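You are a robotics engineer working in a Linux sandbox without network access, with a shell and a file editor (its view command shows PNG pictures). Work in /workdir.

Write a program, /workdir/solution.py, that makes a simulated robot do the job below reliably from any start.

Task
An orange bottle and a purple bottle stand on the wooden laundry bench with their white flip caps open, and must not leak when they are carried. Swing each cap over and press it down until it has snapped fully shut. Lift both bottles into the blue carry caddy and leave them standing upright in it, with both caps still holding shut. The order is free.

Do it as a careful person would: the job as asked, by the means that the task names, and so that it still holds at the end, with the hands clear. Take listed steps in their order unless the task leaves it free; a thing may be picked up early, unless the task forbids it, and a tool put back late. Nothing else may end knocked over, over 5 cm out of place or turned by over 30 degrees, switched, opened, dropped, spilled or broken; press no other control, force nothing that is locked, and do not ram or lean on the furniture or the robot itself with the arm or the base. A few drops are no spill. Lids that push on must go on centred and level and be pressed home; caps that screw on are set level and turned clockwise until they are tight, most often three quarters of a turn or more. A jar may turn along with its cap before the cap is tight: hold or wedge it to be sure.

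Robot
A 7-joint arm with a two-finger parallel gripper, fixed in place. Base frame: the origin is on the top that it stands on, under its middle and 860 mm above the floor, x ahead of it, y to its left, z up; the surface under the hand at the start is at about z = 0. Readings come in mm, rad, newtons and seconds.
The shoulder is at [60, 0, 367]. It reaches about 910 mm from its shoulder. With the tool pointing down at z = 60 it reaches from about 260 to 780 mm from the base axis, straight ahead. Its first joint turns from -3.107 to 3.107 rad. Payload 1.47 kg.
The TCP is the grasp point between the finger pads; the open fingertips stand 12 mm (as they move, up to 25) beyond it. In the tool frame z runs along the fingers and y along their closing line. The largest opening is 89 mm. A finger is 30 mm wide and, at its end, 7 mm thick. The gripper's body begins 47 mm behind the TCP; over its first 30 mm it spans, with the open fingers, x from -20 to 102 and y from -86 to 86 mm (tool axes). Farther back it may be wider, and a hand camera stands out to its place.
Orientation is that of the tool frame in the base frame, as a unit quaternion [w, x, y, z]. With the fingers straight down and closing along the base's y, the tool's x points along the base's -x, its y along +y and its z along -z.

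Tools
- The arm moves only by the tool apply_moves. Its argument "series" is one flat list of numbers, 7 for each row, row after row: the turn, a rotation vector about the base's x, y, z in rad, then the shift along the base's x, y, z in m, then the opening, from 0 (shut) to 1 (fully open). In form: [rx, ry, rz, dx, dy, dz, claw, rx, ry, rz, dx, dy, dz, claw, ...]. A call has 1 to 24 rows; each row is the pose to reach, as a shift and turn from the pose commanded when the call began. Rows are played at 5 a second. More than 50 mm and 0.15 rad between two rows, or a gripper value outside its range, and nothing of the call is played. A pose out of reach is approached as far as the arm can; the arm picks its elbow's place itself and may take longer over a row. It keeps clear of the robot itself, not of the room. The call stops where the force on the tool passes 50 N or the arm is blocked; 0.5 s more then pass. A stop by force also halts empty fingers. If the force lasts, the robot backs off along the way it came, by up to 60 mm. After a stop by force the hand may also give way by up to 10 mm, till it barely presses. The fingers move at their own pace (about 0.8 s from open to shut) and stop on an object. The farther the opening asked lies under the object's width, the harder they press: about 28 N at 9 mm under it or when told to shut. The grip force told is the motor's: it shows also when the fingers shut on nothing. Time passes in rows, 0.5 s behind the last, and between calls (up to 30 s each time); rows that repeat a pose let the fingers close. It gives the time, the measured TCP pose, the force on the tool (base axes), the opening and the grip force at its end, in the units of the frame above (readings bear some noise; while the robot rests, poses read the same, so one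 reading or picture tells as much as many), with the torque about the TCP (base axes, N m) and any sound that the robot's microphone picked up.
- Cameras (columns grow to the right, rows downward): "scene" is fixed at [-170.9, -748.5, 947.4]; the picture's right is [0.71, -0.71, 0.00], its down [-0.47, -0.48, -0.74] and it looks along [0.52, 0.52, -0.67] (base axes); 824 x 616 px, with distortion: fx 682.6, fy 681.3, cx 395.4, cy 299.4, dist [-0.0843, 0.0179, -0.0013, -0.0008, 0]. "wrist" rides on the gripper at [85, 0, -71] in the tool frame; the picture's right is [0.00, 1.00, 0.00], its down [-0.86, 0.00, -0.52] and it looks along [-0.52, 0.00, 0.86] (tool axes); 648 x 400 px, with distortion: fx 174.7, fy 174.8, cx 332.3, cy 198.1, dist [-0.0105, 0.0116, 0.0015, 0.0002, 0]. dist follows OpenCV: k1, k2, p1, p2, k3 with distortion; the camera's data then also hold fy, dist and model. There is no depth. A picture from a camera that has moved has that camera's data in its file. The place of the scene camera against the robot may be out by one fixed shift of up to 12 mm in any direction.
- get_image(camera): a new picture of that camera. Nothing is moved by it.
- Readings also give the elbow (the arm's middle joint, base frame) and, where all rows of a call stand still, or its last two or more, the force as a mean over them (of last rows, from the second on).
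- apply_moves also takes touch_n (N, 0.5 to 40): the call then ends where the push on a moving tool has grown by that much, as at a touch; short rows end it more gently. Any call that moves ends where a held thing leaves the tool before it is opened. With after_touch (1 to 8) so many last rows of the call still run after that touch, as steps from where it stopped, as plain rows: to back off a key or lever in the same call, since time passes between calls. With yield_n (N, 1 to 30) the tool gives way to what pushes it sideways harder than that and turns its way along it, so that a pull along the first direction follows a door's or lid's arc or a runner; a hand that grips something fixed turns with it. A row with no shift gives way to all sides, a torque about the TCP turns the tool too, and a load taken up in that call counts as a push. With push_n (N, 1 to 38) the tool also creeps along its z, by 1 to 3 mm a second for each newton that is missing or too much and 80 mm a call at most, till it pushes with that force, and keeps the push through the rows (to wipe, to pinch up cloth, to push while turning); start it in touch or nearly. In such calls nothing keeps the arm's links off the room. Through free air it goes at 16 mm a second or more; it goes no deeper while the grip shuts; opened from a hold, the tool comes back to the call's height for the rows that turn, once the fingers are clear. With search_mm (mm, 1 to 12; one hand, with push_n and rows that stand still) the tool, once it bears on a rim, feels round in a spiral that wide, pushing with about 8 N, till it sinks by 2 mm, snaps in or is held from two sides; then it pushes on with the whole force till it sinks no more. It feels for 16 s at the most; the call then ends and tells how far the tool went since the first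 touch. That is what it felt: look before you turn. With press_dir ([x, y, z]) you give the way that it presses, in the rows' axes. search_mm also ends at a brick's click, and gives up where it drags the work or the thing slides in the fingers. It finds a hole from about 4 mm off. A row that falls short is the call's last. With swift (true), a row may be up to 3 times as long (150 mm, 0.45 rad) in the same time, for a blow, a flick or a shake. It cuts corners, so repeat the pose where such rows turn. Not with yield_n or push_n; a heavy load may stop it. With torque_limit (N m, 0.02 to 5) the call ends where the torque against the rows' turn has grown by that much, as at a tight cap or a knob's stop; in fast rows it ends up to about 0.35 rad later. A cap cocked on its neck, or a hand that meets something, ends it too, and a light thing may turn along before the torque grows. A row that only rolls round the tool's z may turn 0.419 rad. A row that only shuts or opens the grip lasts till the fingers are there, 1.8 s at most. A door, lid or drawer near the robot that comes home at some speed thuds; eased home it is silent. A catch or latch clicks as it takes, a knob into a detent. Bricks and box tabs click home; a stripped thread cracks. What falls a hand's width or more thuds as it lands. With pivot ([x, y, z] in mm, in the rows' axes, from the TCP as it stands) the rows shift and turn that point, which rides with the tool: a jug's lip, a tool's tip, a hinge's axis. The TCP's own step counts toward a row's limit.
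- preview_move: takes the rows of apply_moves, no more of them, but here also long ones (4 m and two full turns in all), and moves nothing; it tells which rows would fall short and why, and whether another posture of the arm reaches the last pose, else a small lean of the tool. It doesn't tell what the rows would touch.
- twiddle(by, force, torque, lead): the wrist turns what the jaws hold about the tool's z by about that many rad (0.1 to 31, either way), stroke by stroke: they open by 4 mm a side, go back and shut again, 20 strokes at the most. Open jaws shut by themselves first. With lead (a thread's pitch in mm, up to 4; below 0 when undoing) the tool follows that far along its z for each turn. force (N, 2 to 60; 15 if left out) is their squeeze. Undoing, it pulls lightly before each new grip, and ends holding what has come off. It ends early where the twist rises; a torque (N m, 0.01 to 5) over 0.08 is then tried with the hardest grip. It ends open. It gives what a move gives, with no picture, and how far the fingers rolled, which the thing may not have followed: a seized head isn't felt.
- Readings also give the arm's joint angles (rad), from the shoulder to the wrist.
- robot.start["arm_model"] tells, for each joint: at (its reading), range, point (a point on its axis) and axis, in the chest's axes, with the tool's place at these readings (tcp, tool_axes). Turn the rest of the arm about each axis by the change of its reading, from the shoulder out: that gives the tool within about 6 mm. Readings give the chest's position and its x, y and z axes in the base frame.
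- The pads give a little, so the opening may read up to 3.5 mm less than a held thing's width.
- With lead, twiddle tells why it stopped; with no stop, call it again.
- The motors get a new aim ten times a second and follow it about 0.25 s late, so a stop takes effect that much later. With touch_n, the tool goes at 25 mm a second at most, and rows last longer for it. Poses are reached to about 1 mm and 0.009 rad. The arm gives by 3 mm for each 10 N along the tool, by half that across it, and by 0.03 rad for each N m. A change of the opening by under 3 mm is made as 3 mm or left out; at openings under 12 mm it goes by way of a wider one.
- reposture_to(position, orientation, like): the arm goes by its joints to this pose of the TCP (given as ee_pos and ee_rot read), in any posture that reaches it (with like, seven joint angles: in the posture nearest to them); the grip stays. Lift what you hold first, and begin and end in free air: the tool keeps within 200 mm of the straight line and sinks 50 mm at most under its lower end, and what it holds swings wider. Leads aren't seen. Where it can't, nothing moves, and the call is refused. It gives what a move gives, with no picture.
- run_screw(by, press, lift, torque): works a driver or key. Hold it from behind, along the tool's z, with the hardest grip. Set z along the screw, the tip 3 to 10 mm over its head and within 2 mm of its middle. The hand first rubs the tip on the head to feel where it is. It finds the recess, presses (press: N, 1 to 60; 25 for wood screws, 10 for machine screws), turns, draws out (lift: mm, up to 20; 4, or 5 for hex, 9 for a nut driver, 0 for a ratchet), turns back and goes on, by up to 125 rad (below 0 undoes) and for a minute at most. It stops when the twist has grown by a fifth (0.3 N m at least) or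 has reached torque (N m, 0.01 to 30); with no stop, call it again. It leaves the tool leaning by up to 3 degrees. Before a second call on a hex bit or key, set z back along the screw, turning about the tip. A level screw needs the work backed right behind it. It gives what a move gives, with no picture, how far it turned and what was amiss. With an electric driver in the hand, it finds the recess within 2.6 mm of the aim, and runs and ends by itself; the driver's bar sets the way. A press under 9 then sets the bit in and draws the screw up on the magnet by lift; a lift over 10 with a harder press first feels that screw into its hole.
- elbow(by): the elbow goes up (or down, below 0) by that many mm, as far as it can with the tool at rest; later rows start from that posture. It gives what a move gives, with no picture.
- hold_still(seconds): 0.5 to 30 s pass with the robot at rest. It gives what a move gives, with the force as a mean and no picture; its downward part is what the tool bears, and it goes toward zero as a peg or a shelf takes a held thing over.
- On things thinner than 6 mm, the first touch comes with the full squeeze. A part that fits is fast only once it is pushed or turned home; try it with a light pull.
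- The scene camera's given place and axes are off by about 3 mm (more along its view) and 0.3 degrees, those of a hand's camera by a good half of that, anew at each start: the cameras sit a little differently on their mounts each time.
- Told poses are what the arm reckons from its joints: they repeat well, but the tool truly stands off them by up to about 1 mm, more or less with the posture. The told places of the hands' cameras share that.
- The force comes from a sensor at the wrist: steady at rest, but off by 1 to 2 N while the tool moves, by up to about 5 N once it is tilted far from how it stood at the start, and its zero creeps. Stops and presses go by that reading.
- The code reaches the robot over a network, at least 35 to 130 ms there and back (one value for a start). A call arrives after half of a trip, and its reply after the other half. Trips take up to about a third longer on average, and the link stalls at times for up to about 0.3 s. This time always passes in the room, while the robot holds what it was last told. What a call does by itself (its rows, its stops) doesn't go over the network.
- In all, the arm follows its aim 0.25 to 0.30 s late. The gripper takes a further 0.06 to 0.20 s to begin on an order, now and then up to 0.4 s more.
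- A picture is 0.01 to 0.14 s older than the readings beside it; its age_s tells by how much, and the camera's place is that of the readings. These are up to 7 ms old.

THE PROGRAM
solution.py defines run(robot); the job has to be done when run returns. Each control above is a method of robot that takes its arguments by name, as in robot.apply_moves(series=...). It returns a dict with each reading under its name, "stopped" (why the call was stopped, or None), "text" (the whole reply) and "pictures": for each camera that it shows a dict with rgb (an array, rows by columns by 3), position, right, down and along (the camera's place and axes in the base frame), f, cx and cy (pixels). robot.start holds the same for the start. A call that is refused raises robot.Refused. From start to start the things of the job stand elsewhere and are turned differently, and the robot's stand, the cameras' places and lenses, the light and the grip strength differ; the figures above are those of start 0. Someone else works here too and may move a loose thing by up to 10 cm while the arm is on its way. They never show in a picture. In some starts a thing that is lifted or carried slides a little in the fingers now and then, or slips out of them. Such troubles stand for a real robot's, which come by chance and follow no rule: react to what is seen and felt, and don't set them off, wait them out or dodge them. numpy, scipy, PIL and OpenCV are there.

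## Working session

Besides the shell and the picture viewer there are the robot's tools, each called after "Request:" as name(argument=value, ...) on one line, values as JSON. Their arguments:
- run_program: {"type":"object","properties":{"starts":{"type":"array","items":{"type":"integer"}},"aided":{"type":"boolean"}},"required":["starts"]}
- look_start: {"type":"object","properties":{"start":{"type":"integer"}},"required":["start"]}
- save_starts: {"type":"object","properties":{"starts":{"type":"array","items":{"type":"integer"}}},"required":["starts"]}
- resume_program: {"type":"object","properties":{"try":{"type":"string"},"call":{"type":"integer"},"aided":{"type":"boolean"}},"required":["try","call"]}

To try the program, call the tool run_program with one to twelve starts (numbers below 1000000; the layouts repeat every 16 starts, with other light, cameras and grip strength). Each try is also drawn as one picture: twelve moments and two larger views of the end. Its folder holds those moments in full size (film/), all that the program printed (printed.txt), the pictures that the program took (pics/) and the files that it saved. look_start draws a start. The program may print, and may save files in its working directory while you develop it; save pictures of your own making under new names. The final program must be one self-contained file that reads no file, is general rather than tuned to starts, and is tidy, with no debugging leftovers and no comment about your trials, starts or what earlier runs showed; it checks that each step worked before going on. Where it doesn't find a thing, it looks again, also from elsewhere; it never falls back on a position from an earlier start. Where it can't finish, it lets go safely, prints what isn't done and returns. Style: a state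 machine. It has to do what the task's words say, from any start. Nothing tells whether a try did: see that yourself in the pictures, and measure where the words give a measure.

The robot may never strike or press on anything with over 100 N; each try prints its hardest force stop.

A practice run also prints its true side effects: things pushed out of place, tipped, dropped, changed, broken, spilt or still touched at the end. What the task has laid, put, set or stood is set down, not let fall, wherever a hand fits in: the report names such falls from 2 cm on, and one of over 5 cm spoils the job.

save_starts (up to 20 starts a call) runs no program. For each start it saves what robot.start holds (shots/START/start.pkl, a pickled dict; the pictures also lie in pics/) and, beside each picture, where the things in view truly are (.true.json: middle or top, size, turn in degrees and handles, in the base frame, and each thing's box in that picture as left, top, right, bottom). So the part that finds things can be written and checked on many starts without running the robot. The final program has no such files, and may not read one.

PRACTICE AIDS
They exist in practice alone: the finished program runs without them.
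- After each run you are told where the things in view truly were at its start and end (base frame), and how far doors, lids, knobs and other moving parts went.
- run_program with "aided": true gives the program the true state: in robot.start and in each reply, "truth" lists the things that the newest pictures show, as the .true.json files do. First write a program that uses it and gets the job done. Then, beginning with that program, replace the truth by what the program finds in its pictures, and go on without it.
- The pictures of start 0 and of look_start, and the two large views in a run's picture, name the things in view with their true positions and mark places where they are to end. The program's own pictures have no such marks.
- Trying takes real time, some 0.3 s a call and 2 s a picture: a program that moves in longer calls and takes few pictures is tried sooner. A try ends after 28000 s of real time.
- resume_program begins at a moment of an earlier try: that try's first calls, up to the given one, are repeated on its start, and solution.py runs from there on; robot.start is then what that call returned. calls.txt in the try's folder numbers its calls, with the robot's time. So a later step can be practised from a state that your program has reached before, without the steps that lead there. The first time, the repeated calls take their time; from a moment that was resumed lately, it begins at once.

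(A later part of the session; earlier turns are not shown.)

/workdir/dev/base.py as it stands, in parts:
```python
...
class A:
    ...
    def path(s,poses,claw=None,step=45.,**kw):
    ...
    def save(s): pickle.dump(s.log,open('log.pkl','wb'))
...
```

Request:
run_program(starts=[112,113,114,115,116,117,118,119,120,121,122,123], aided=false)

```text
start 112: the program ran to its end; ended at 122 s after 88 calls; force stops 0; side effects: none; picture: runs/045_start112/film.png
truly, at the start (base frame, mm): collar gel flip cap middle [170.0, -202.0, 149.0], turned to 70.0 degrees (shut 0.0, open 150.0); brush rinse flip cap middle [309.0, -326.0, 139.0], turned to 70.0 degrees (shut 0.0, open 150.0); collar gel bottle middle [175.0, -187.0, 66.0], turned 163.0 degrees; carry caddy middle [498.0, -508.0, 105.0], turned -35.0 degrees; brush rinse bottle middle [324.0, -329.0, 61.0], turned 78.0 degrees
truly, at the end (base frame, mm): collar gel flip cap middle [526.0, -451.0, 140.0], turned to -0.0 degrees (shut 0.0, open 150.0); brush rinse flip cap middle [451.0, -392.0, 130.0], turned to -0.0 degrees (shut 0.0, open 150.0); collar gel bottle middle [526.0, -451.0, 70.0], turned -138.0 degrees; carry caddy middle [498.0, -508.0, 105.0], turned -35.0 degrees; brush rinse bottle middle [451.0, -392.0, 65.0], turned -158.0 degrees; electric toothbrush head middle [743.0, -282.0, 205.0], turned to -0.0 degrees (shut 0.0, open 360.0); rechargeable battery middle [537.0, -212.0, 25.0], turned -45.0 degrees; rechargeable battery middle [499.0, -194.0, 25.0], turned -45.0 degrees; rechargeable battery middle [481.0, -155.0, 25.0], turned -45.0 degrees; electric toothbrush button middle [740.0, -286.0, 90.0], slid to -0.0 (shut 0.0, open 3.0); electric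 toothbrush middle [750.0, -275.0, 105.0], turned -45.0 degrees; bobbin middle [728.0, -445.0, 6.0], turned -45.0 degrees; bobbin middle [771.0, -389.0, 6.0], turned -45.0 degrees; thread reel middle [778.0, -495.0, 22.0], turned -45.0 degrees; battery charger contact lid middle [619.0, -45.0, 70.0], turned to -0.0 degrees (shut 0.0, open 160.0)
truly, parts that move: collar gel flip cap turns from 0 (shut) to 150 (open) degrees: 70 at the start, 0 to 70 on the way, -0 at the end; brush rinse flip cap turns from 0 (shut) to 150 (open) degrees: 70 at the start, 0 to 70 on the way, -0 at the end; electric toothbrush head turns from 0 (shut) to 360 (open) degrees: -0 at the start, -0 to -0 on the way, -0 at the end; electric toothbrush button slides from 0 (shut) to 3 (open) mm: -0 at the start, -0 to -0 on the way, -0 at the end; battery charger contact lid turns from 0 (shut) to 160 (open) degrees: -0 at the start, -0 to -0 on the way, -0 at the end; ultraviolet steriliser start button slides from 0 (shut) to 3 (open) mm: -0 at the start, -0 to -0 on the way, -0 at the end; laundry bench middle top drawer slides from 0 (shut) to 390 (open) mm: 0 at the start, 0 to 0 on the way, 0 at the end; laundry bench left top drawer slides from 0 (shut) to 390 (open) mm: 0 at the start, 0 to 0 on the way, 0 at the end

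start 113: the program ran to its end; ended at 194 s after 143 calls; force stops 0; side effects: none; picture: runs/045_start113/film.png
truly, at the start (base frame, mm): collar gel flip cap middle [369.0, 147.0, 149.0], turned to 70.0 degrees (shut 0.0, open 150.0); brush rinse flip cap middle [294.0, -92.0, 139.0], turned to 70.0 degrees (shut 0.0, open 150.0); collar gel bottle middle [365.0, 162.0, 66.0], turned -166.0 degrees; carry caddy middle [704.0, 18.0, 105.0], turned 179.0 degrees; brush rinse bottle middle [280.0, -99.0, 61.0], turned -63.0 degrees
truly, at the end (base frame, mm): collar gel flip cap middle [598.0, 82.0, 140.0], turned to -0.0 degrees (shut 0.0, open 150.0); brush rinse flip cap middle [595.0, -33.0, 130.0], turned to -0.0 degrees (shut 0.0, open 150.0); collar gel bottle middle [598.0, 82.0, 70.0], turned -123.0 degrees; carry caddy middle [704.0, 18.0, 105.0], turned 179.0 degrees; brush rinse bottle middle [595.0, -33.0, 65.0], turned -106.0 degrees; electric toothbrush head middle [725.0, 326.0, 205.0], turned to -0.0 degrees (shut 0.0, open 360.0); rechargeable battery middle [530.0, 230.0, 25.0], turned 0.0 degrees; rechargeable battery middle [490.0, 215.0, 25.0], turned 0.0 degrees; electric toothbrush button middle [725.0, 321.0, 90.0], slid to -0.0 (shut 0.0, open 3.0); rechargeable battery middle [450.0, 230.0, 25.0], turned 0.0 degrees; electric toothbrush middle [725.0, 335.0, 105.0], turned 0.0 degrees; bobbin middle [820.0, 270.0, 6.0], turned 0.0 degrees; battery charger contact lid middle [470.0, 405.0, 70.0], turned to -0.0 degrees (shut 0.0, open 160.0); toothbrush charger middle [640.0, 400.0, 21.0], turned 0.0 degrees; thread reel middle [900.0, 200.0, 22.0], turned 0.0 degrees; battery charger middle [470.0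, 402.0, 36.0], turned 0.0 degrees
truly, parts that move: collar gel flip cap turns from 0 (shut) to 150 (open) degrees: 70 at the start, 0 to 70 on the way, -0 at the end; brush rinse flip cap turns from 0 (shut) to 150 (open) degrees: 70 at the start, 0 to 70 on the way, -0 at the end; electric toothbrush head turns from 0 (shut) to 360 (open) degrees: -0 at the start, -0 to -0 on the way, -0 at the end; electric toothbrush button slides from 0 (shut) to 3 (open) mm: -0 at the start, -0 to -0 on the way, -0 at the end; ultraviolet steriliser start button slides from 0 (shut) to 3 (open) mm: -0 at the start, -0 to -0 on the way, -0 at the end; battery charger contact lid turns from 0 (shut) to 160 (open) degrees: -0 at the start, -0 to -0 on the way, -0 at the end; ultraviolet steriliser lid turns from 0 (shut) to 100 (open) degrees: -0 at the start, -0 to -0 on the way, -0 at the end; laundry bench middle top drawer slides from 0 (shut) to 390 (open) mm: 0 at the start, 0 to 0 on the way, 0 at the end

start 114: the program ran to its end; ended at 123 s after 87 calls; force stops 0; side effects: none; picture: runs/045_start114/film.png
truly, at the start (base frame, mm): collar gel flip cap middle [455.0, 172.0, 149.0], turned to 70.0 degrees (shut 0.0, open 150.0); brush rinse flip cap middle [455.0, -13.0, 139.0], turned to 70.0 degrees (shut 0.0, open 150.0); collar gel bottle middle [440.0, 168.0, 66.0], turned -74.0 degrees; carry caddy middle [760.0, 5.0, 105.0], turned 0.0 degrees; brush rinse bottle middle [469.0, -6.0, 61.0], turned 117.0 degrees
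truly, at the end (base frame, mm): collar gel flip cap middle [652.0, 66.0, 140.0], turned to -0.0 degrees (shut 0.0, open 150.0); brush rinse flip cap middle [653.0, -47.0, 130.0], turned to -0.0 degrees (shut 0.0, open 150.0); collar gel bottle middle [652.0, 66.0, 70.0], turned -121.0 degrees; carry caddy middle [760.0, 5.0, 105.0], turned 0.0 degrees; brush rinse bottle middle [653.0, -47.0, 65.0], turned 123.0 degrees; electric toothbrush head middle [725.0, 326.0, 205.0], turned to -0.0 degrees (shut 0.0, open 360.0); rechargeable battery middle [530.0, 230.0, 25.0], turned 0.0 degrees; rechargeable battery middle [490.0, 215.0, 25.0], turned 0.0 degrees; bobbin middle [830.0, 200.0, 6.0], turned 0.0 degrees; electric toothbrush button middle [725.0, 321.0, 90.0], slid to -0.0 (shut 0.0, open 3.0); rechargeable battery middle [450.0, 230.0, 25.0], turned 0.0 degrees; thread reel middle [900.0, 200.0, 22.0], turned 0.0 degrees
truly, parts that move: collar gel flip cap turns from 0 (shut) to 150 (open) degrees: 70 at the start, 0 to 70 on the way, -0 at the end; brush rinse flip cap turns from 0 (shut) to 150 (open) degrees: 70 at the start, 0 to 70 on the way, -0 at the end; electric toothbrush head turns from 0 (shut) to 360 (open) degrees: -0 at the start, -0 to -0 on the way, -0 at the end; electric toothbrush button slides from 0 (shut) to 3 (open) mm: -0 at the start, -0 to -0 on the way, -0 at the end; battery charger contact lid turns from 0 (shut) to 160 (open) degrees: -0 at the start, -0 to -0 on the way, -0 at the end; laundry bench middle top drawer slides from 0 (shut) to 390 (open) mm: 0 at the start, 0 to 0 on the way, 0 at the end; ultraviolet steriliser start button slides from 0 (shut) to 3 (open) mm: -0 at the start, -0 to -0 on the way, -0 at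 the end

start 115: the program ran to its end; ended at 125 s after 88 calls; force stops 0; side effects: none; picture: runs/045_start115/film.png
truly, at the start (base frame, mm): collar gel flip cap middle [416.0, -58.0, 149.0], turned to 70.0 degrees (shut 0.0, open 150.0); brush rinse flip cap middle [549.0, 96.0, 139.0], turned to 70.0 degrees (shut 0.0, open 150.0); collar gel bottle middle [430.0, -63.0, 66.0], turned 72.0 degrees; carry caddy middle [810.0, 5.0, 105.0], turned 0.0 degrees; brush rinse bottle middle [536.0, 87.0, 61.0], turned -56.0 degrees
truly, at the end (base frame, mm): collar gel flip cap middle [704.0, 65.0, 140.0], turned to -0.0 degrees (shut 0.0, open 150.0); brush rinse flip cap middle [706.0, -47.0, 130.0], turned to -0.0 degrees (shut 0.0, open 150.0); collar gel bottle middle [704.0, 65.0, 70.0], turned 87.0 degrees; carry caddy middle [810.0, 5.0, 105.0], turned 0.0 degrees; brush rinse bottle middle [706.0, -47.0, 65.0], turned -74.0 degrees; electric toothbrush head middle [775.0, 326.0, 205.0], turned to -0.0 degrees (shut 0.0, open 360.0); rechargeable battery middle [580.0, 230.0, 25.0], turned 0.0 degrees; rechargeable battery middle [540.0, 215.0, 25.0], turned 0.0 degrees; electric toothbrush button middle [775.0, 321.0, 90.0], slid to -0.0 (shut 0.0, open 3.0); rechargeable battery middle [500.0, 230.0, 25.0], turned 0.0 degrees; thread reel middle [950.0, 200.0, 22.0], turned 0.0 degrees
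truly, parts that move: collar gel flip cap turns from 0 (shut) to 150 (open) degrees: 70 at the start, 0 to 70 on the way, -0 at the end; brush rinse flip cap turns from 0 (shut) to 150 (open) degrees: 70 at the start, 0 to 70 on the way, -0 at the end; electric toothbrush head turns from 0 (shut) to 360 (open) degrees: -0 at the start, -0 to -0 on the way, -0 at the end; electric toothbrush button slides from 0 (shut) to 3 (open) mm: -0 at the start, -0 to -0 on the way, -0 at the end; battery charger contact lid turns from 0 (shut) to 160 (open) degrees: -0 at the start, -0 to -0 on the way, -0 at the end; ultraviolet steriliser start button slides from 0 (shut) to 3 (open) mm: -0 at the start, -0 to -0 on the way, -0 at the end; laundry bench middle top drawer slides from 0 (shut) to 390 (open) mm: 0 at the start, 0 to 0 on the way, 0 at the end

start 116: the program ran to its end; ended at 288 s after 215 calls; force stops 0; side effects: none; picture: runs/045_start116/film.png
truly, at the start (base frame, mm): collar gel flip cap middle [307.0, 84.0, 149.0], turned to 70.0 degrees (shut 0.0, open 150.0); brush rinse flip cap middle [384.0, -32.0, 139.0], turned to 70.0 degrees (shut 0.0, open 150.0); collar gel bottle middle [308.0, 69.0, 66.0], turned 2.0 degrees; carry caddy middle [806.0, -11.0, 105.0], turned -95.0 degrees; brush rinse bottle middle [394.0, -21.0, 61.0], turned 139.0 degrees
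truly, at the end (base frame, mm): collar gel flip cap middle [760.0, 105.0, 140.0], turned to -0.0 degrees (shut 0.0, open 150.0); brush rinse flip cap middle [756.0, 21.0, 130.0], turned to 0.1 degrees (shut 0.0, open 150.0); collar gel bottle middle [760.0, 105.0, 70.0], turned 23.0 degrees; carry caddy middle [808.0, -11.0, 105.0], turned -95.0 degrees; brush rinse bottle middle [756.0, 21.0, 65.0], turned 132.0 degrees; electric toothbrush head middle [875.0, 326.0, 205.0], turned to -0.0 degrees (shut 0.0, open 360.0); rechargeable battery middle [680.0, 230.0, 25.0], turned 0.0 degrees; rechargeable battery middle [640.0, 215.0, 25.0], turned 0.0 degrees; rechargeable battery middle [600.0, 230.0, 25.0], turned 0.0 degrees; electric toothbrush button middle [875.0, 321.0, 90.0], slid to -0.0 (shut 0.0, open 3.0); electric toothbrush middle [875.0, 335.0, 105.0], turned 0.0 degrees; battery charger contact lid middle [620.0, 405.0, 70.0], turned to -0.0 degrees (shut 0.0, open 160.0); bobbin middle [980.0, 200.0, 6.0], turned 0.0 degrees; toothbrush charger middle [790.0, 400.0, 21.0], turned 0.0 degrees; bobbin middle [970.0, 270.0, 6.0], turned 0.0 degrees; battery charger middle [620.0, 402.0, 36.0], turned 0.0 degrees
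truly, parts that move: collar gel flip cap turns from 0 (shut) to 150 (open) degrees: 70 at the start, -0 to 70 on the way, -0 at the end; brush rinse flip cap turns from 0 (shut) to 150 (open) degrees: 70 at the start, -0 to 70 on the way, 0.1 at the end; electric toothbrush head turns from 0 (shut) to 360 (open) degrees: -0 at the start, -0 to -0 on the way, -0 at the end; electric toothbrush button slides from 0 (shut) to 3 (open) mm: -0 at the start, -0 to -0 on the way, -0 at the end; ultraviolet steriliser start button slides from 0 (shut) to 3 (open) mm: -0 at the start, -0 to -0 on the way, -0 at the end; laundry bench left top drawer slides from 0 (shut) to 390 (open) mm: 0 at the start, 0 to 0 on the way, 0 at the end; ultrasonic cleaner start button slides from 0 (shut) to 3 (open) mm: -0 at the start, -0 to -0 on the way, -0 at the end; ultraviolet steriliser lid turns from 0 (shut) to 100 (open) degrees: -0 at the start, -0 to -0 on the way, -0 at the end

start 117: the program ran to its end; ended at 202 s after 172 calls; force stops 0; side effects: none; picture: runs/045_start117/film.png
truly, at the start (base frame, mm): collar gel flip cap middle [259.0, 92.0, 149.0], turned to 70.0 degrees (shut 0.0, open 150.0); brush rinse flip cap middle [760.0, 247.0, 139.0], turned to 70.0 degrees (shut 0.0, open 150.0); collar gel bottle middle [273.0, 99.0, 66.0], turned 116.0 degrees; carry caddy middle [884.0, 32.0, 105.0], turned 0.0 degrees; brush rinse bottle middle [747.0, 239.0, 61.0], turned -58.0 degrees; wall cupboard left cupboard right door middle [323.0, 341.0, 921.0], turned to 0.0 degrees (shut 0.0, open 92.0)
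truly, at the end (base frame, mm): collar gel flip cap middle [780.0, -30.0, 140.0], turned to -0.0 degrees (shut 0.0, open 150.0); brush rinse flip cap middle [780.0, 92.0, 130.0], turned to -0.0 degrees (shut 0.0, open 150.0); collar gel bottle middle [780.0, -30.0, 70.0], turned 48.0 degrees; carry caddy middle [884.0, 32.0, 105.0], turned 0.0 degrees; brush rinse bottle middle [780.0, 92.0, 65.0], turned -40.0 degrees; electric toothbrush head middle [875.0, 326.0, 205.0], turned to -0.0 degrees (shut 0.0, open 360.0); rechargeable battery middle [680.0, 230.0, 25.0], turned 0.0 degrees; rechargeable battery middle [640.0, 215.0, 25.0], turned 0.0 degrees; electric toothbrush button middle [875.0, 321.0, 90.0], slid to -0.0 (shut 0.0, open 3.0); rechargeable battery middle [600.0, 230.0, 25.0], turned 0.0 degrees; electric toothbrush middle [875.0, 335.0, 105.0], turned 0.0 degrees; bobbin middle [980.0, 200.0, 6.0], turned 0.0 degrees; battery charger contact lid middle [620.0, 405.0, 70.0], turned to -0.0 degrees (shut 0.0, open 160.0); bobbin middle [970.0, 270.0, 6.0], turned 0.0 degrees; toothbrush charger middle [790.0, 400.0, 21.0], turned 0.0 degrees; battery charger middle [620.0, 402.0, 36.0], turned 0.0 degrees
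truly, parts that move: collar gel flip cap turns from 0 (shut) to 150 (open) degrees: 70 at the start, 0 to 70 on the way, -0 at the end; brush rinse flip cap turns from 0 (shut) to 150 (open) degrees: 70 at the start, 0 to 70 on the way, -0 at the end; wall cupboard left cupboard right door turns from 0 (shut) to 92 (open) degrees: 0 at the start, 0 to 0 on the way, 0 at the end; electric toothbrush head turns from 0 (shut) to 360 (open) degrees: -0 at the start, -0 to -0 on the way, -0 at the end; electric toothbrush button slides from 0 (shut) to 3 (open) mm: -0 at the start, -0 to -0 on the way, -0 at the end; battery charger contact lid turns from 0 (shut) to 160 (open) degrees: -0 at the start, -0 to -0 on the way, -0 at the end; ultrasonic cleaner start button slides from 0 (shut) to 3 (open) mm: -0 at the start, -0 to -0 on the way, -0 at the end; ultraviolet steriliser start button slides from 0 (shut) to 3 (open) mm: -0 at the start, -0 to -0 on the way, -0 at the end

start 118: the program ran to its end; ended at 271 s after 168 calls; force stops 0; side effects: none; picture: runs/045_start118/film.png
truly, at the start (base frame, mm): collar gel flip cap middle [367.0, 179.0, 149.0], turned to 70.0 degrees (shut 0.0, open 150.0); brush rinse flip cap middle [302.0, -4.0, 139.0], turned to 70.0 degrees (shut 0.0, open 150.0); collar gel bottle middle [382.0, 178.0, 66.0], turned 85.0 degrees; carry caddy middle [760.0, 5.0, 105.0], turned 0.0 degrees; brush rinse bottle middle [296.0, -18.0, 61.0], turned -23.0 degrees; silver dip jar middle [70.0, 590.0, 418.0], turned 12.0 degrees; guard tabs jar middle [340.0, 590.0, 418.0], turned 10.0 degrees; sonic fluid bottle middle [-25.0, 590.0, 461.0], turned 3.0 degrees; ultraviolet steriliser lid middle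 [200.0, 439.0, 88.0], turned to -0.0 degrees (shut 0.0, open 100.0)
truly, at the end (base frame, mm): collar gel flip cap middle [648.0, 70.0, 140.0], turned to -0.0 degrees (shut 0.0, open 150.0); brush rinse flip cap middle [649.0, -49.0, 130.0], turned to -0.0 degrees (shut 0.0, open 150.0); collar gel bottle middle [648.0, 70.0, 70.0], turned 63.0 degrees; carry caddy middle [760.0, 5.0, 105.0], turned 0.0 degrees; brush rinse bottle middle [649.0, -49.0, 65.0], turned 119.0 degrees; electric toothbrush head middle [725.0, 326.0, 205.0], turned to -0.0 degrees (shut 0.0, open 360.0); rechargeable battery middle [530.0, 230.0, 25.0], turned 0.0 degrees; rechargeable battery middle [490.0, 215.0, 25.0], turned 0.0 degrees; electric toothbrush button middle [725.0, 321.0, 90.0], slid to -0.0 (shut 0.0, open 3.0); rechargeable battery middle [450.0, 230.0, 25.0], turned 0.0 degrees; electric toothbrush middle [725.0, 335.0, 105.0], turned 0.0 degrees; bobbin middle [830.0, 200.0, 6.0], turned 0.0 degrees; bobbin middle [820.0, 270.0, 6.0], turned 0.0 degrees; thread reel middle [900.0, 200.0, 22.0], turned 0.0 degrees; battery charger contact lid middle [470.0, 405.0, 70.0], turned to -0.0 degrees (shut 0.0, open 160.0); toothbrush charger middle [640.0, 400.0, 21.0], turned 0.0 degrees
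truly, parts that move: collar gel flip cap turns from 0 (shut) to 150 (open) degrees: 70 at the start, -0 to 70 on the way, -0 at the end; brush rinse flip cap turns from 0 (shut) to 150 (open) degrees: 70 at the start, -0 to 70 on the way, -0 at the end; ultraviolet steriliser lid turns from 0 (shut) to 100 (open) degrees: -0 at the start, -0 to -0 on the way, -0 at the end; electric toothbrush head turns from 0 (shut) to 360 (open) degrees: -0 at the start, -0 to -0 on the way, -0 at the end; electric toothbrush button slides from 0 (shut) to 3 (open) mm: -0 at the start, -0 to -0 on the way, -0 at the end; ultraviolet steriliser start button slides from 0 (shut) to 3 (open) mm: -0 at the start, -0 to -0 on the way, -0 at the end; battery charger contact lid turns from 0 (shut) to 160 (open) degrees: -0 at the start, -0 to -0 on the way, -0 at the end; laundry bench left top drawer slides from 0 (shut) to 390 (open) mm: 0 at the start, 0 to 0 on the way, 0 at the end

start 119: the program ran to its end; ended at 147 s after 93 calls; force stops 0; side effects: none; picture: runs/045_start119/film.png
truly, at the start (base frame, mm): collar gel flip cap middle [229.0, 92.0, 149.0], turned to 70.0 degrees (shut 0.0, open 150.0); brush rinse flip cap middle [502.0, 9.0, 139.0], turned to 70.0 degrees (shut 0.0, open 150.0); collar gel bottle middle [233.0, 77.0, 66.0], turned 16.0 degrees; carry caddy middle [891.0, -40.0, 105.0], turned 3.0 degrees; brush rinse bottle middle [489.0, 1.0, 61.0], turned -60.0 degrees
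truly, at the end (base frame, mm): collar gel flip cap middle [788.0, -105.0, 140.0], turned to -0.0 degrees (shut 0.0, open 150.0); brush rinse flip cap middle [781.0, 18.0, 130.0], turned to -0.0 degrees (shut 0.0, open 150.0); collar gel bottle middle [788.0, -105.0, 70.0], turned -135.0 degrees; carry caddy middle [891.0, -40.0, 105.0], turned 3.0 degrees; brush rinse bottle middle [781.0, 18.0, 65.0], turned 109.0 degrees; electric toothbrush head middle [825.0, 326.0, 205.0], turned to -0.0 degrees (shut 0.0, open 360.0); rechargeable battery middle [630.0, 230.0, 25.0], turned 0.0 degrees; rechargeable battery middle [590.0, 215.0, 25.0], turned 0.0 degrees; electric toothbrush button middle [825.0, 321.0, 90.0], slid to -0.0 (shut 0.0, open 3.0); bobbin middle [930.0, 200.0, 6.0], turned 0.0 degrees; rechargeable battery middle [550.0, 230.0, 25.0], turned 0.0 degrees; electric toothbrush middle [825.0, 335.0, 105.0], turned 0.0 degrees; thread reel middle [1000.0, 200.0, 22.0], turned 0.0 degrees; bobbin middle [920.0, 270.0, 6.0], turned 0.0 degrees
truly, parts that move: collar gel flip cap turns from 0 (shut) to 150 (open) degrees: 70 at the start, 0 to 70 on the way, -0 at the end; brush rinse flip cap turns from 0 (shut) to 150 (open) degrees: 70 at the start, 0 to 70 on the way, -0 at the end; electric toothbrush head turns from 0 (shut) to 360 (open) degrees: -0 at the start, -0 to -0 on the way, -0 at the end; electric toothbrush button slides from 0 (shut) to 3 (open) mm: -0 at the start, -0 to -0 on the way, -0 at the end; ultraviolet steriliser start button slides from 0 (shut) to 3 (open) mm: -0 at the start, -0 to -0 on the way, -0 at the end; battery charger contact lid turns from 0 (shut) to 160 (open) degrees: -0 at the start, -0 to -0 on the way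, -0 at the end; laundry bench middle top drawer slides from 0 (shut) to 390 (open) mm: 0 at the start, 0 to 0 on the way, 0 at the end; ultraviolet steriliser lid turns from 0 (shut) to 100 (open) degrees: -0 at the start, -0 to -0 on the way, -0 at the end

start 120: the program ran to its end; ended at 118 s after 84 calls; force stops 0; side effects: none; picture: runs/045_start120/film.png
truly, at the start (base frame, mm): collar gel flip cap middle [366.0, 55.0, 149.0], turned to 70.0 degrees (shut 0.0, open 150.0); brush rinse flip cap middle [315.0, -68.0, 139.0], turned to 70.0 degrees (shut 0.0, open 150.0); collar gel bottle middle [367.0, 70.0, 66.0], turned 177.0 degrees; carry caddy middle [760.0, 5.0, 105.0], turned 0.0 degrees; brush rinse bottle middle [321.0, -82.0, 61.0], turned 24.0 degrees; electric toothbrush head middle [725.0, 326.0, 205.0], turned to -0.0 degrees (shut 0.0, open 360.0); guard tabs jar middle [340.0, 590.0, 418.0], turned 10.0 degrees; silk wash flip cap middle [680.0, 590.0, 546.0], turned to -0.0 degrees (shut 0.0, open 150.0); silk wash bottle middle [680.0, 590.0, 466.0], turned -2.0 degrees
truly, at the end (base frame, mm): collar gel flip cap middle [653.0, 64.0, 140.0], turned to -0.0 degrees (shut 0.0, open 150.0); brush rinse flip cap middle [654.0, -56.0, 130.0], turned to -0.0 degrees (shut 0.0, open 150.0); collar gel bottle middle [653.0, 64.0, 70.0], turned -123.0 degrees; carry caddy middle [760.0, 5.0, 105.0], turned 0.0 degrees; brush rinse bottle middle [654.0, -56.0, 65.0], turned -58.0 degrees; electric toothbrush head middle [725.0, 326.0, 205.0], turned to -0.0 degrees (shut 0.0, open 360.0); rechargeable battery middle [530.0, 230.0, 25.0], turned 0.0 degrees; rechargeable battery middle [490.0, 215.0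, 25.0], turned 0.0 degrees; electric toothbrush button middle [725.0, 321.0, 90.0], slid to -0.0 (shut 0.0, open 3.0); rechargeable battery middle [450.0, 230.0, 25.0], turned 0.0 degrees; electric toothbrush middle [725.0, 335.0, 105.0], turned 0.0 degrees; bobbin middle [830.0, 200.0, 6.0], turned 0.0 degrees; bobbin middle [820.0, 270.0, 6.0], turned 0.0 degrees; thread reel middle [900.0, 200.0, 22.0], turned 0.0 degrees; battery charger contact lid middle [470.0, 405.0, 70.0], turned to -0.0 degrees (shut 0.0, open 160.0); toothbrush charger middle [640.0, 400.0, 21.0], turned 0.0 degrees
truly, parts that move: collar gel flip cap turns from 0 (shut) to 150 (open) degrees: 70 at the start, 0 to 70 on the way, -0 at the end; brush rinse flip cap turns from 0 (shut) to 150 (open) degrees: 70 at the start, 0 to 70 on the way, -0 at the end; electric toothbrush head turns from 0 (shut) to 360 (open) degrees: -0 at the start, -0 to -0 on the way, -0 at the end; silk wash flip cap turns from 0 (shut) to 150 (open) degrees: -0 at the start, -0 to -0 on the way, -0 at the end; electric toothbrush button slides from 0 (shut) to 3 (open) mm: -0 at the start, -0 to -0 on the way, -0 at the end; ultraviolet steriliser start button slides from 0 (shut) to 3 (open) mm: -0 at the start, -0 to -0 on the way, -0 at the end; battery charger contact lid turns from 0 (shut) to 160 (open) degrees: -0 at the start, -0 to -0 on the way, -0 at the end; ultraviolet steriliser lid turns from 0 (shut) to 100 (open) degrees: -0 at the start, -0 to -0 on the way, -0 at the end

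start 121: the program ran to its end; ended at 380 s after 284 calls; force stops 0; side effects: none; picture: runs/045_start121/film.png
truly, at the start (base frame, mm): collar gel flip cap middle [127.0, -217.0, 149.0], turned to 70.0 degrees (shut 0.0, open 150.0); brush rinse flip cap middle [185.0, -307.0, 139.0], turned to 70.0 degrees (shut 0.0, open 150.0); collar gel bottle middle [127.0, -202.0, 66.0], turned -180.0 degrees; carry caddy middle [512.0, -502.0, 105.0], turned 128.0 degrees; brush rinse bottle middle [194.0, -319.0, 61.0], turned 40.0 degrees
truly, at the end (base frame, mm): collar gel flip cap middle [405.0, -453.0, 140.0], turned to -0.0 degrees (shut 0.0, open 150.0); brush rinse flip cap middle [502.0, -376.0, 130.0], turned to -0.0 degrees (shut 0.0, open 150.0); collar gel bottle middle [405.0, -453.0, 70.0], turned 66.0 degrees; carry caddy middle [513.0, -503.0, 105.0], turned 128.0 degrees; brush rinse bottle middle [502.0, -376.0, 65.0], turned -175.0 degrees; rechargeable battery middle [534.0, -230.0, 25.0], turned -45.0 degrees; rechargeable battery middle [573.0, -247.0, 25.0], turned -45.0 degrees; rechargeable battery middle [516.0, -191.0, 25.0], turned -45.0 degrees; electric toothbrush head middle [778.0, -318.0, 205.0], turned to -0.0 degrees (shut 0.0, open 360.0); mouth guard middle [353.0, -99.0, 5.0], turned -45.0 degrees
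truly, parts that move: collar gel flip cap turns from 0 (shut) to 150 (open) degrees: 70 at the start, 0 to 70 on the way, -0 at the end; brush rinse flip cap turns from 0 (shut) to 150 (open) degrees: 70 at the start, -0 to 70 on the way, -0 at the end; electric toothbrush head turns from 0 (shut) to 360 (open) degrees: -0 at the start, -0 to -0 on the way, -0 at the end; electric toothbrush button slides from 0 (shut) to 3 (open) mm: -0 at the start, -0 to -0 on the way, -0 at the end; laundry bench left top drawer slides from 0 (shut) to 390 (open) mm: 0 at the start, 0 to 0 on the way, 0 at the end; ultraviolet steriliser start button slides from 0 (shut) to 3 (open) mm: -0 at the start, -0 to -0 on the way, -0 at the end; laundry bench middle top drawer slides from 0 (shut) to 390 (open) mm: 0 at the start, 0 to 0 on the way, 0 at the end; battery charger contact lid turns from 0 (shut) to 160 (open) degrees: -0 at the start, -0 to -0 on the way, -0 at the end

start 122: the program ran to its end; ended at 345 s after 228 calls; force stops 0; side effects: none; picture: runs/045_start122/film.png
truly, at the start (base frame, mm): collar gel flip cap middle [105.0, -198.0, 149.0], turned to 70.0 degrees (shut 0.0, open 150.0); brush rinse flip cap middle [265.0, -415.0, 139.0], turned to 70.0 degrees (shut 0.0, open 150.0); collar gel bottle middle [119.0, -192.0, 66.0], turned 111.0 degrees; carry caddy middle [577.0, -569.0, 105.0], turned -45.0 degrees; brush rinse bottle middle [270.0, -429.0, 61.0], turned 18.0 degrees
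truly, at the end (base frame, mm): collar gel flip cap middle [461.0, -535.0, 140.0], turned to -0.0 degrees (shut 0.0, open 150.0); brush rinse flip cap middle [568.0, -452.0, 130.0], turned to -0.0 degrees (shut 0.0, open 150.0); collar gel bottle middle [461.0, -535.0, 70.0], turned 32.0 degrees; carry caddy middle [576.0, -570.0, 105.0], turned -45.0 degrees; brush rinse bottle middle [568.0, -452.0, 65.0], turned 44.0 degrees; electric toothbrush head middle [778.0, -318.0, 205.0], turned to -0.0 degrees (shut 0.0, open 360.0); electric toothbrush button middle [775.0, -321.0, 90.0], slid to -0.0 (shut 0.0, open 3.0); rechargeable battery middle [573.0, -247.0, 25.0], turned -45.0 degrees; rechargeable battery middle [534.0, -230.0, 25.0], turned -45.0 degrees; electric toothbrush middle [785.0, -311.0, 105.0], turned -45.0 degrees; rechargeable battery middle [516.0, -191.0, 25.0], turned -45.0 degrees; bobbin middle [764.0, -481.0, 6.0], turned -45.0 degrees; bobbin middle [806.0, -424.0, 6.0], turned -45.0 degrees; thread reel middle [813.0, -530.0, 22.0], turned -45.0 degrees; toothbrush charger middle [771.0, -205.0, 21.0], turned -45.0 degrees; thread reel middle [863.0, -466.0, 22.0], turned -45.0 degrees
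truly, parts that move: collar gel flip cap turns from 0 (shut) to 150 (open) degrees: 70 at the start, -0 to 70 on the way, -0 at the end; brush rinse flip cap turns from 0 (shut) to 150 (open) degrees: 70 at the start, 0 to 70 on the way, -0 at the end; electric toothbrush head turns from 0 (shut) to 360 (open) degrees: -0 at the start, -0 to -0 on the way, -0 at the end; electric toothbrush button slides from 0 (shut) to 3 (open) mm: -0 at the start, -0 to -0 on the way, -0 at the end; laundry bench middle top drawer slides from 0 (shut) to 390 (open) mm: 0 at the start, 0 to 0 on the way, 0 at the end; laundry bench left top drawer slides from 0 (shut) to 390 (open) mm: 0 at the start, 0 to 0 on the way, 0 at the end; ultraviolet steriliser start button slides from 0 (shut) to 3 (open) mm: -0 at the start, -0 to -0 on the way, -0 at the end; battery charger contact lid turns from 0 (shut) to 160 (open) degrees: -0 at the start, -0 to -0 on the way, -0 at the end
Not done as asked: the purple bottle fell into the caddy instead of being set down.

start 123: the program ran to its end; ended at 128 s after 89 calls; force stops 0; side effects: none; picture: runs/045_start123/film.png
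truly, at the start (base frame, mm): collar gel flip cap middle [534.0, 107.0, 149.0], turned to 70.0 degrees (shut 0.0, open 150.0); brush rinse flip cap middle [602.0, -44.0, 139.0], turned to 70.0 degrees (shut 0.0, open 150.0); collar gel bottle middle [548.0, 102.0, 66.0], turned 72.0 degrees; carry caddy middle [860.0, 5.0, 105.0], turned 0.0 degrees; brush rinse bottle middle [611.0, -32.0, 61.0], turned 145.0 degrees; guard tabs jar middle [440.0, 590.0, 418.0], turned 10.0 degrees; silver dip jar middle [170.0, 590.0, 418.0], turned 12.0 degrees; ultraviolet steriliser lid middle [300.0, 439.0, 88.0], turned to -0.0 degrees (shut 0.0, open 100.0); ultraviolet steriliser start button middle [390.0, 357.0, 40.0], slid to -0.0 (shut 0.0, open 3.0); sonic fluid bottle middle [75.0, 590.0, 461.0], turned 3.0 degrees; ultraviolet steriliser plug middle [300.0, 617.0, 170.0], turned 0.0 degrees; toothbrush middle [392.0, 270.0, 9.0], turned -90.0 degrees; ultraviolet steriliser middle [300.0, 440.0, 40.0], turned 0.0 degrees; battery charger contact lid middle [570.0, 405.0, 70.0], turned to -0.0 degrees (shut 0.0, open 160.0); mouth guard middle [370.0, 180.0, 5.0], turned 0.0 degrees
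truly, at the end (base frame, mm): collar gel flip cap middle [752.0, 68.0, 140.0], turned to -0.0 degrees (shut 0.0, open 150.0); brush rinse flip cap middle [750.0, -56.0, 130.0], turned to -0.0 degrees (shut 0.0, open 150.0); collar gel bottle middle [752.0, 68.0, 70.0], turned 106.0 degrees; carry caddy middle [860.0, 5.0, 105.0], turned 0.0 degrees; brush rinse bottle middle [750.0, -56.0, 65.0], turned 76.0 degrees; rechargeable battery middle [590.0, 215.0, 25.0], turned 0.0 degrees; rechargeable battery middle [630.0, 230.0, 25.0], turned 0.0 degrees; electric toothbrush head middle [825.0, 326.0, 205.0], turned to -0.0 degrees (shut 0.0, open 360.0); rechargeable battery middle [550.0, 230.0, 25.0], turned 0.0 degrees; electric toothbrush button middle [825.0, 321.0, 90.0], slid to -0.0 (shut 0.0, open 3.0)
truly, parts that move: collar gel flip cap turns from 0 (shut) to 150 (open) degrees: 70 at the start, 0 to 70 on the way, -0 at the end; brush rinse flip cap turns from 0 (shut) to 150 (open) degrees: 70 at the start, 0 to 70 on the way, -0 at the end; ultraviolet steriliser lid turns from 0 (shut) to 100 (open) degrees: -0 at the start, -0 to -0 on the way, -0 at the end; ultraviolet steriliser start button slides from 0 (shut) to 3 (open) mm: -0 at the start, -0 to -0 on the way, -0 at the end; battery charger contact lid turns from 0 (shut) to 160 (open) degrees: -0 at the start, -0 to -0 on the way, -0 at the end; electric toothbrush head turns from 0 (shut) to 360 (open) degrees: -0 at the start, -0 to -0 on the way, -0 at the end; electric toothbrush button slides from 0 (shut) to 3 (open) mm: -0 at the start, -0 to -0 on the way, -0 at the end; laundry bench middle top drawer slides from 0 (shut) to 390 (open) mm: 0 at the start, 0 to 0 on the way,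 0 at the end
```

```bash
cd /workdir; python3 - <<'EOF'
for s in range(112,124):
    L=[l.split() for l in open(f'/workdir/runs/045_start{s}/calls.txt')]
    t=[float(l[1]) for l in L]; n=[l[3][0] if l[3]!='apply_moves' else 'M' for l in L]
    d=[t[i]-(t[i-1] if i else 0) for i in range(len(L))]
    print('==',s,t[-1])
    if t[-1]<150: continue
    for i in range(len(L)-6):
        if n[i]=='g' and n[i+1]=='g' and n[i+2]=='M' and n[i+3]=='M' and d[i+2]>3.3:
            j=i+4;c=0
            while n[j]=='p': j+=1;c+=1
            print('   ',f'{c}p',f'#{j+1}',' '.join(f'{d[k]:.1f}' if n[k]=='M' else n[k] for k in range(j,min(j+12,len(L)))), ' t=',t[j])
EOF
python3 - <<'EOF'
from PIL import Image
for name,ss in (('a',(122,121)),('b',(116,118)),('c',(113,117))):
    ims=[Image.open(f'/workdir/runs/045_start{s}/film.png').convert('RGB').crop((0,0,1280,600)) for s in ss]
    o=Image.new('RGB',(1280,1200))
    for i,a in enumerate(ims): o.paste(a,(0,600*i))
    o.save(f'/tmp/two_{name}.png')
EOF
```

```text
== 112 121.6
== 113 194.5
    1p #50 1.3 p g 3.2 2.7 1.5 1.4 p 2.5 g p 3.1  t= 66.8
    1p #71 2.1 p g 2.9 1.5 p 0.8 p g 2.2 1.6 p  t= 99.8
    1p #116 2.1 p g 2.9 1.0 1.5 1.4 p 2.3 g p 3.2  t= 160.2
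== 114 122.9
== 115 124.9
== 116 287.8
    1p #53 4.5 1.7 2.1 p 1.6 r p 1.8 g g p 2.2  t= 75.3
    1p #91 1.4 p g 1.7 0.8 2.0 p 2.0 r p 2.1 g  t= 124.4
    1p #138 2.0 1.6 2.1 p 1.6 g g p 1.8 g p 1.2  t= 185.3
    1p #172 2.4 p g 3.1 2.4 1.6 1.5 p 2.4 r p 2.0  t= 227.6
    1p #202 1.8 p g 2.9 2.8 1.6 1.4 p 1.2 g p 1.8  t= 272.2
== 117 202.0
    1p #59 1.2 p g 3.5 2.9 2.4 1.4 p 1.8 g p 3.0  t= 87.0
    37p #116 1.0 1.6 1.4 p 3.5 g p 3.1 2.9 g g 3.8  t= 121.9
    1p #130 3.2 p 1.6 1.7 1.4 p 4.3 g p 2.2 1.8 g  t= 145.7
    1p #159 1.1 p g 2.9 2.8 1.6 1.4 p 2.4 g p 1.6  t= 186.7
== 118 271.0
    1p #50 1.9 p g 3.0 2.8 1.7 1.5 p 2.7 g p 2.5  t= 78.1
    1p #71 2.2 1.6 2.1 p 2.9 g g p 1.5 g p 1.5  t= 111.5
    1p #155 3.4 p g 3.2 2.9 1.7 1.5 p 2.9 g p 1.4  t= 252.9
== 119 147.0
== 120 118.4
== 121 380.3
    1p #53 1.5 1.4 1.7 p 3.9 g g p 1.6 g p 1.7  t= 72.1
    15p #173 3.4 p 1.9 1.5 1.6 p 2.3 r p 1.8 1.1 g  t= 231.8
    1p #209 1.7 1.7 1.7 p 2.7 g g p 1.8 g p 1.2  t= 282.8
    1p #243 3.8 p g 3.0 2.5 1.6 1.3 p 2.5 r p 1.3  t= 330.4
    1p #270 1.2 p g 2.8 2.6 1.5 1.4 p 2.4 g p 1.4  t= 365.4
== 122 345.4
    1p #53 2.2 p g 2.8 1.0 2.1 p 3.5 g g p 1.6  t= 76.5
    1p #110 2.1 1.6 2.1 p 2.9 g g p 2.4 g p 1.0  t= 159.4
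    1p #215 1.8 p g 3.1 2.7 1.4 1.5 p 4.5 g p 2.9  t= 326.9
== 123 127.6
```

View /tmp/two_a.png

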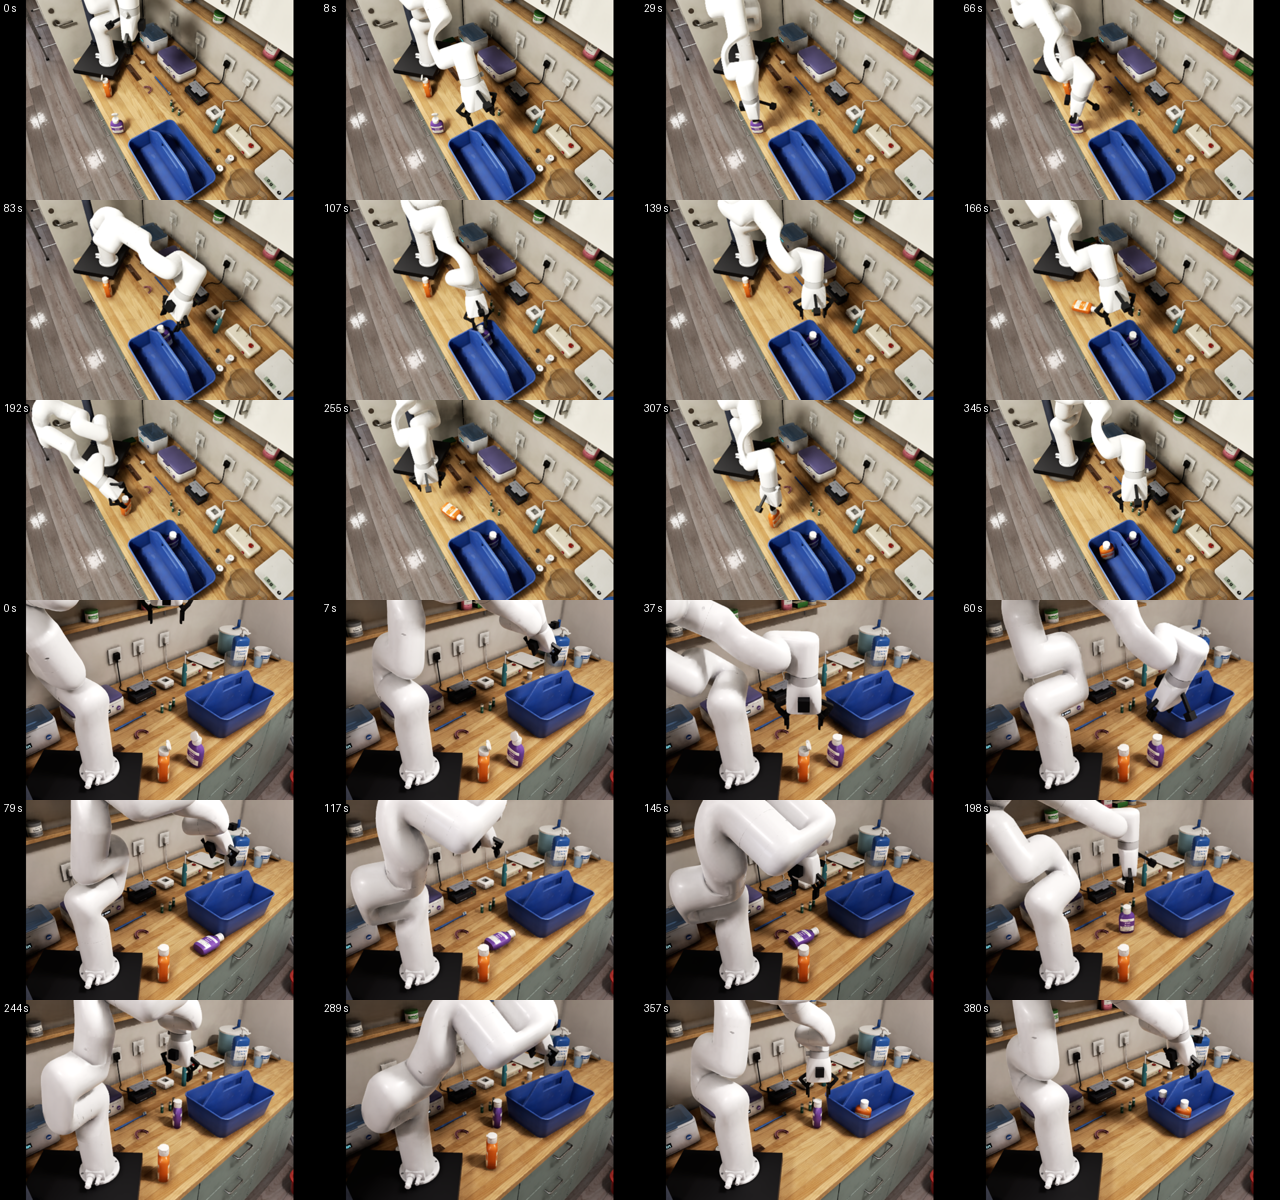

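View /tmp/two_b.png

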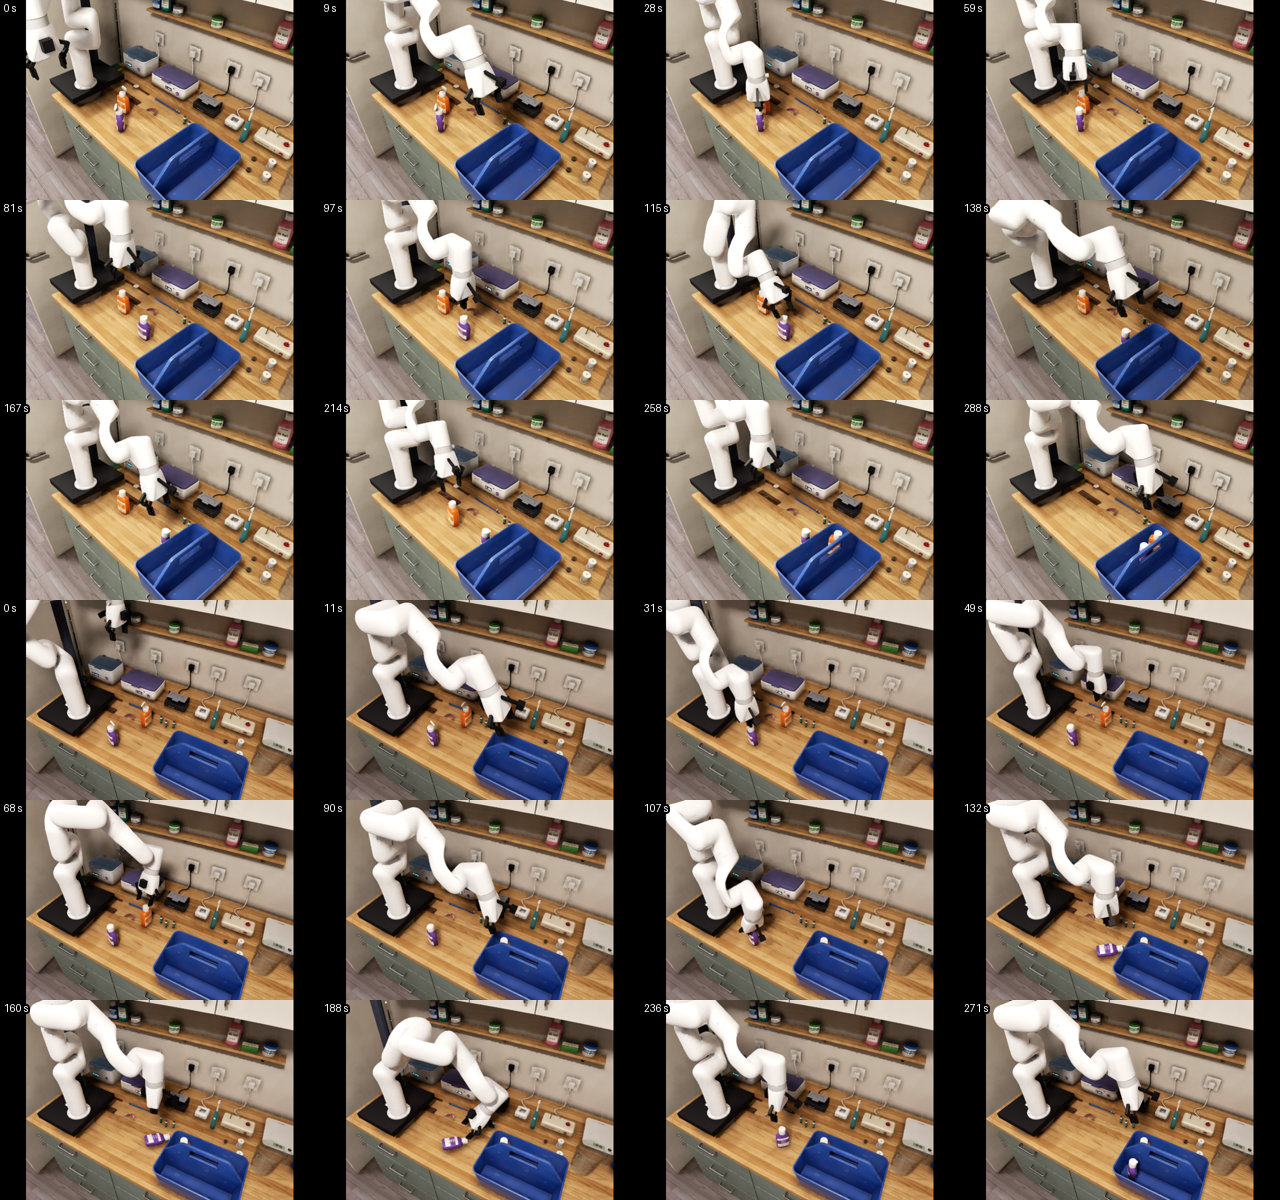

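```bash
cd /workdir; python3 - <<'EOF'
import glob,os,json
from PIL import Image, ImageDraw
for s,a,b in ((122,108,216),(113,68,120)):
    L=[l.split() for l in open(f'/workdir/runs/045_start{s}/calls.txt')]
    t=[float(l[1]) for l in L]; n=[l[3][0] if l[3]!='apply_moves' else 'M' for l in L]
    d=[t[i]-(t[i-1] if i else 0) for i in range(len(L))]
    print(s,' '.join((f'[{k+1}@{t[k]:.0f}]' if k%10==0 else '')+(f'{d[k]:.1f}' if n[k]=='M' else n[k]) for k in range(a,b)))
fs=sorted(glob.glob('runs/045_start122/pics/*.png'))
fs=[f for f in fs if 125<=int(os.path.basename(f)[:3])<=250]
W,H=320,200;cols=5;rows=(len(fs)+cols-1)//cols
im=Image.new('RGB',(W*cols,H*rows))
for i,f in enumerate(fs):
    a=Image.open(f).convert('RGB')
    if 'scene' in f: a=a.crop((60,170,620,520))
    a=a.resize((W,H));ImageDraw.Draw(a).text((3,3),os.path.basename(f),fill=(255,255,0))
    im.paste(a,((i%cols)*W,(i//cols)*H))
im.save('/tmp/m122.png');print(len(fs))
EOF
```

```text
122 p 2.1 [111@161]1.6 2.1 p 2.9 g g p 2.4 g p [121@172]1.0 g g p 2.5 6.4 g 4.5 1.9 p [131@192]3.7 1.0 3.2 1.8 2.8 1.6 2.2 p 3.0 g [141@209]g p 2.4 6.5 g 4.4 1.8 p 2.6 1.6 [151@232]2.3 p 2.6 g g p 3.0 g p 1.7 [161@241]g g p 2.0 6.5 g p 2.6 g p [171@257]2.0 g g p 1.4 6.7 g 4.5 1.7 p [181@277]3.7 2.1 1.6 1.6 p p 1.9 2.7 r p [191@292]1.2 1.2 g p 2.2 1.8 g 1.5 2.0 1.5 [201@306]2.6 1.3 1.4 p 2.2 g p 2.2 3.0 g [211@317]g 3.8 1.8 p 1.8 p
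113 1.6 p [71@100]2.1 p g 2.9 1.5 p 0.8 p g 2.2 [81@111]1.6 p 0.7 p g 2.4 1.6 4.4 0.9 1.4 [91@126]1.5 p 1.7 g p 1.7 2.1 g 1.3 2.0 [101@137]1.4 2.0 1.2 1.4 p 2.0 g p 1.7 3.3 [111@150]g g 3.6 1.9 p 2.1 p g 2.9 1.0
27
```

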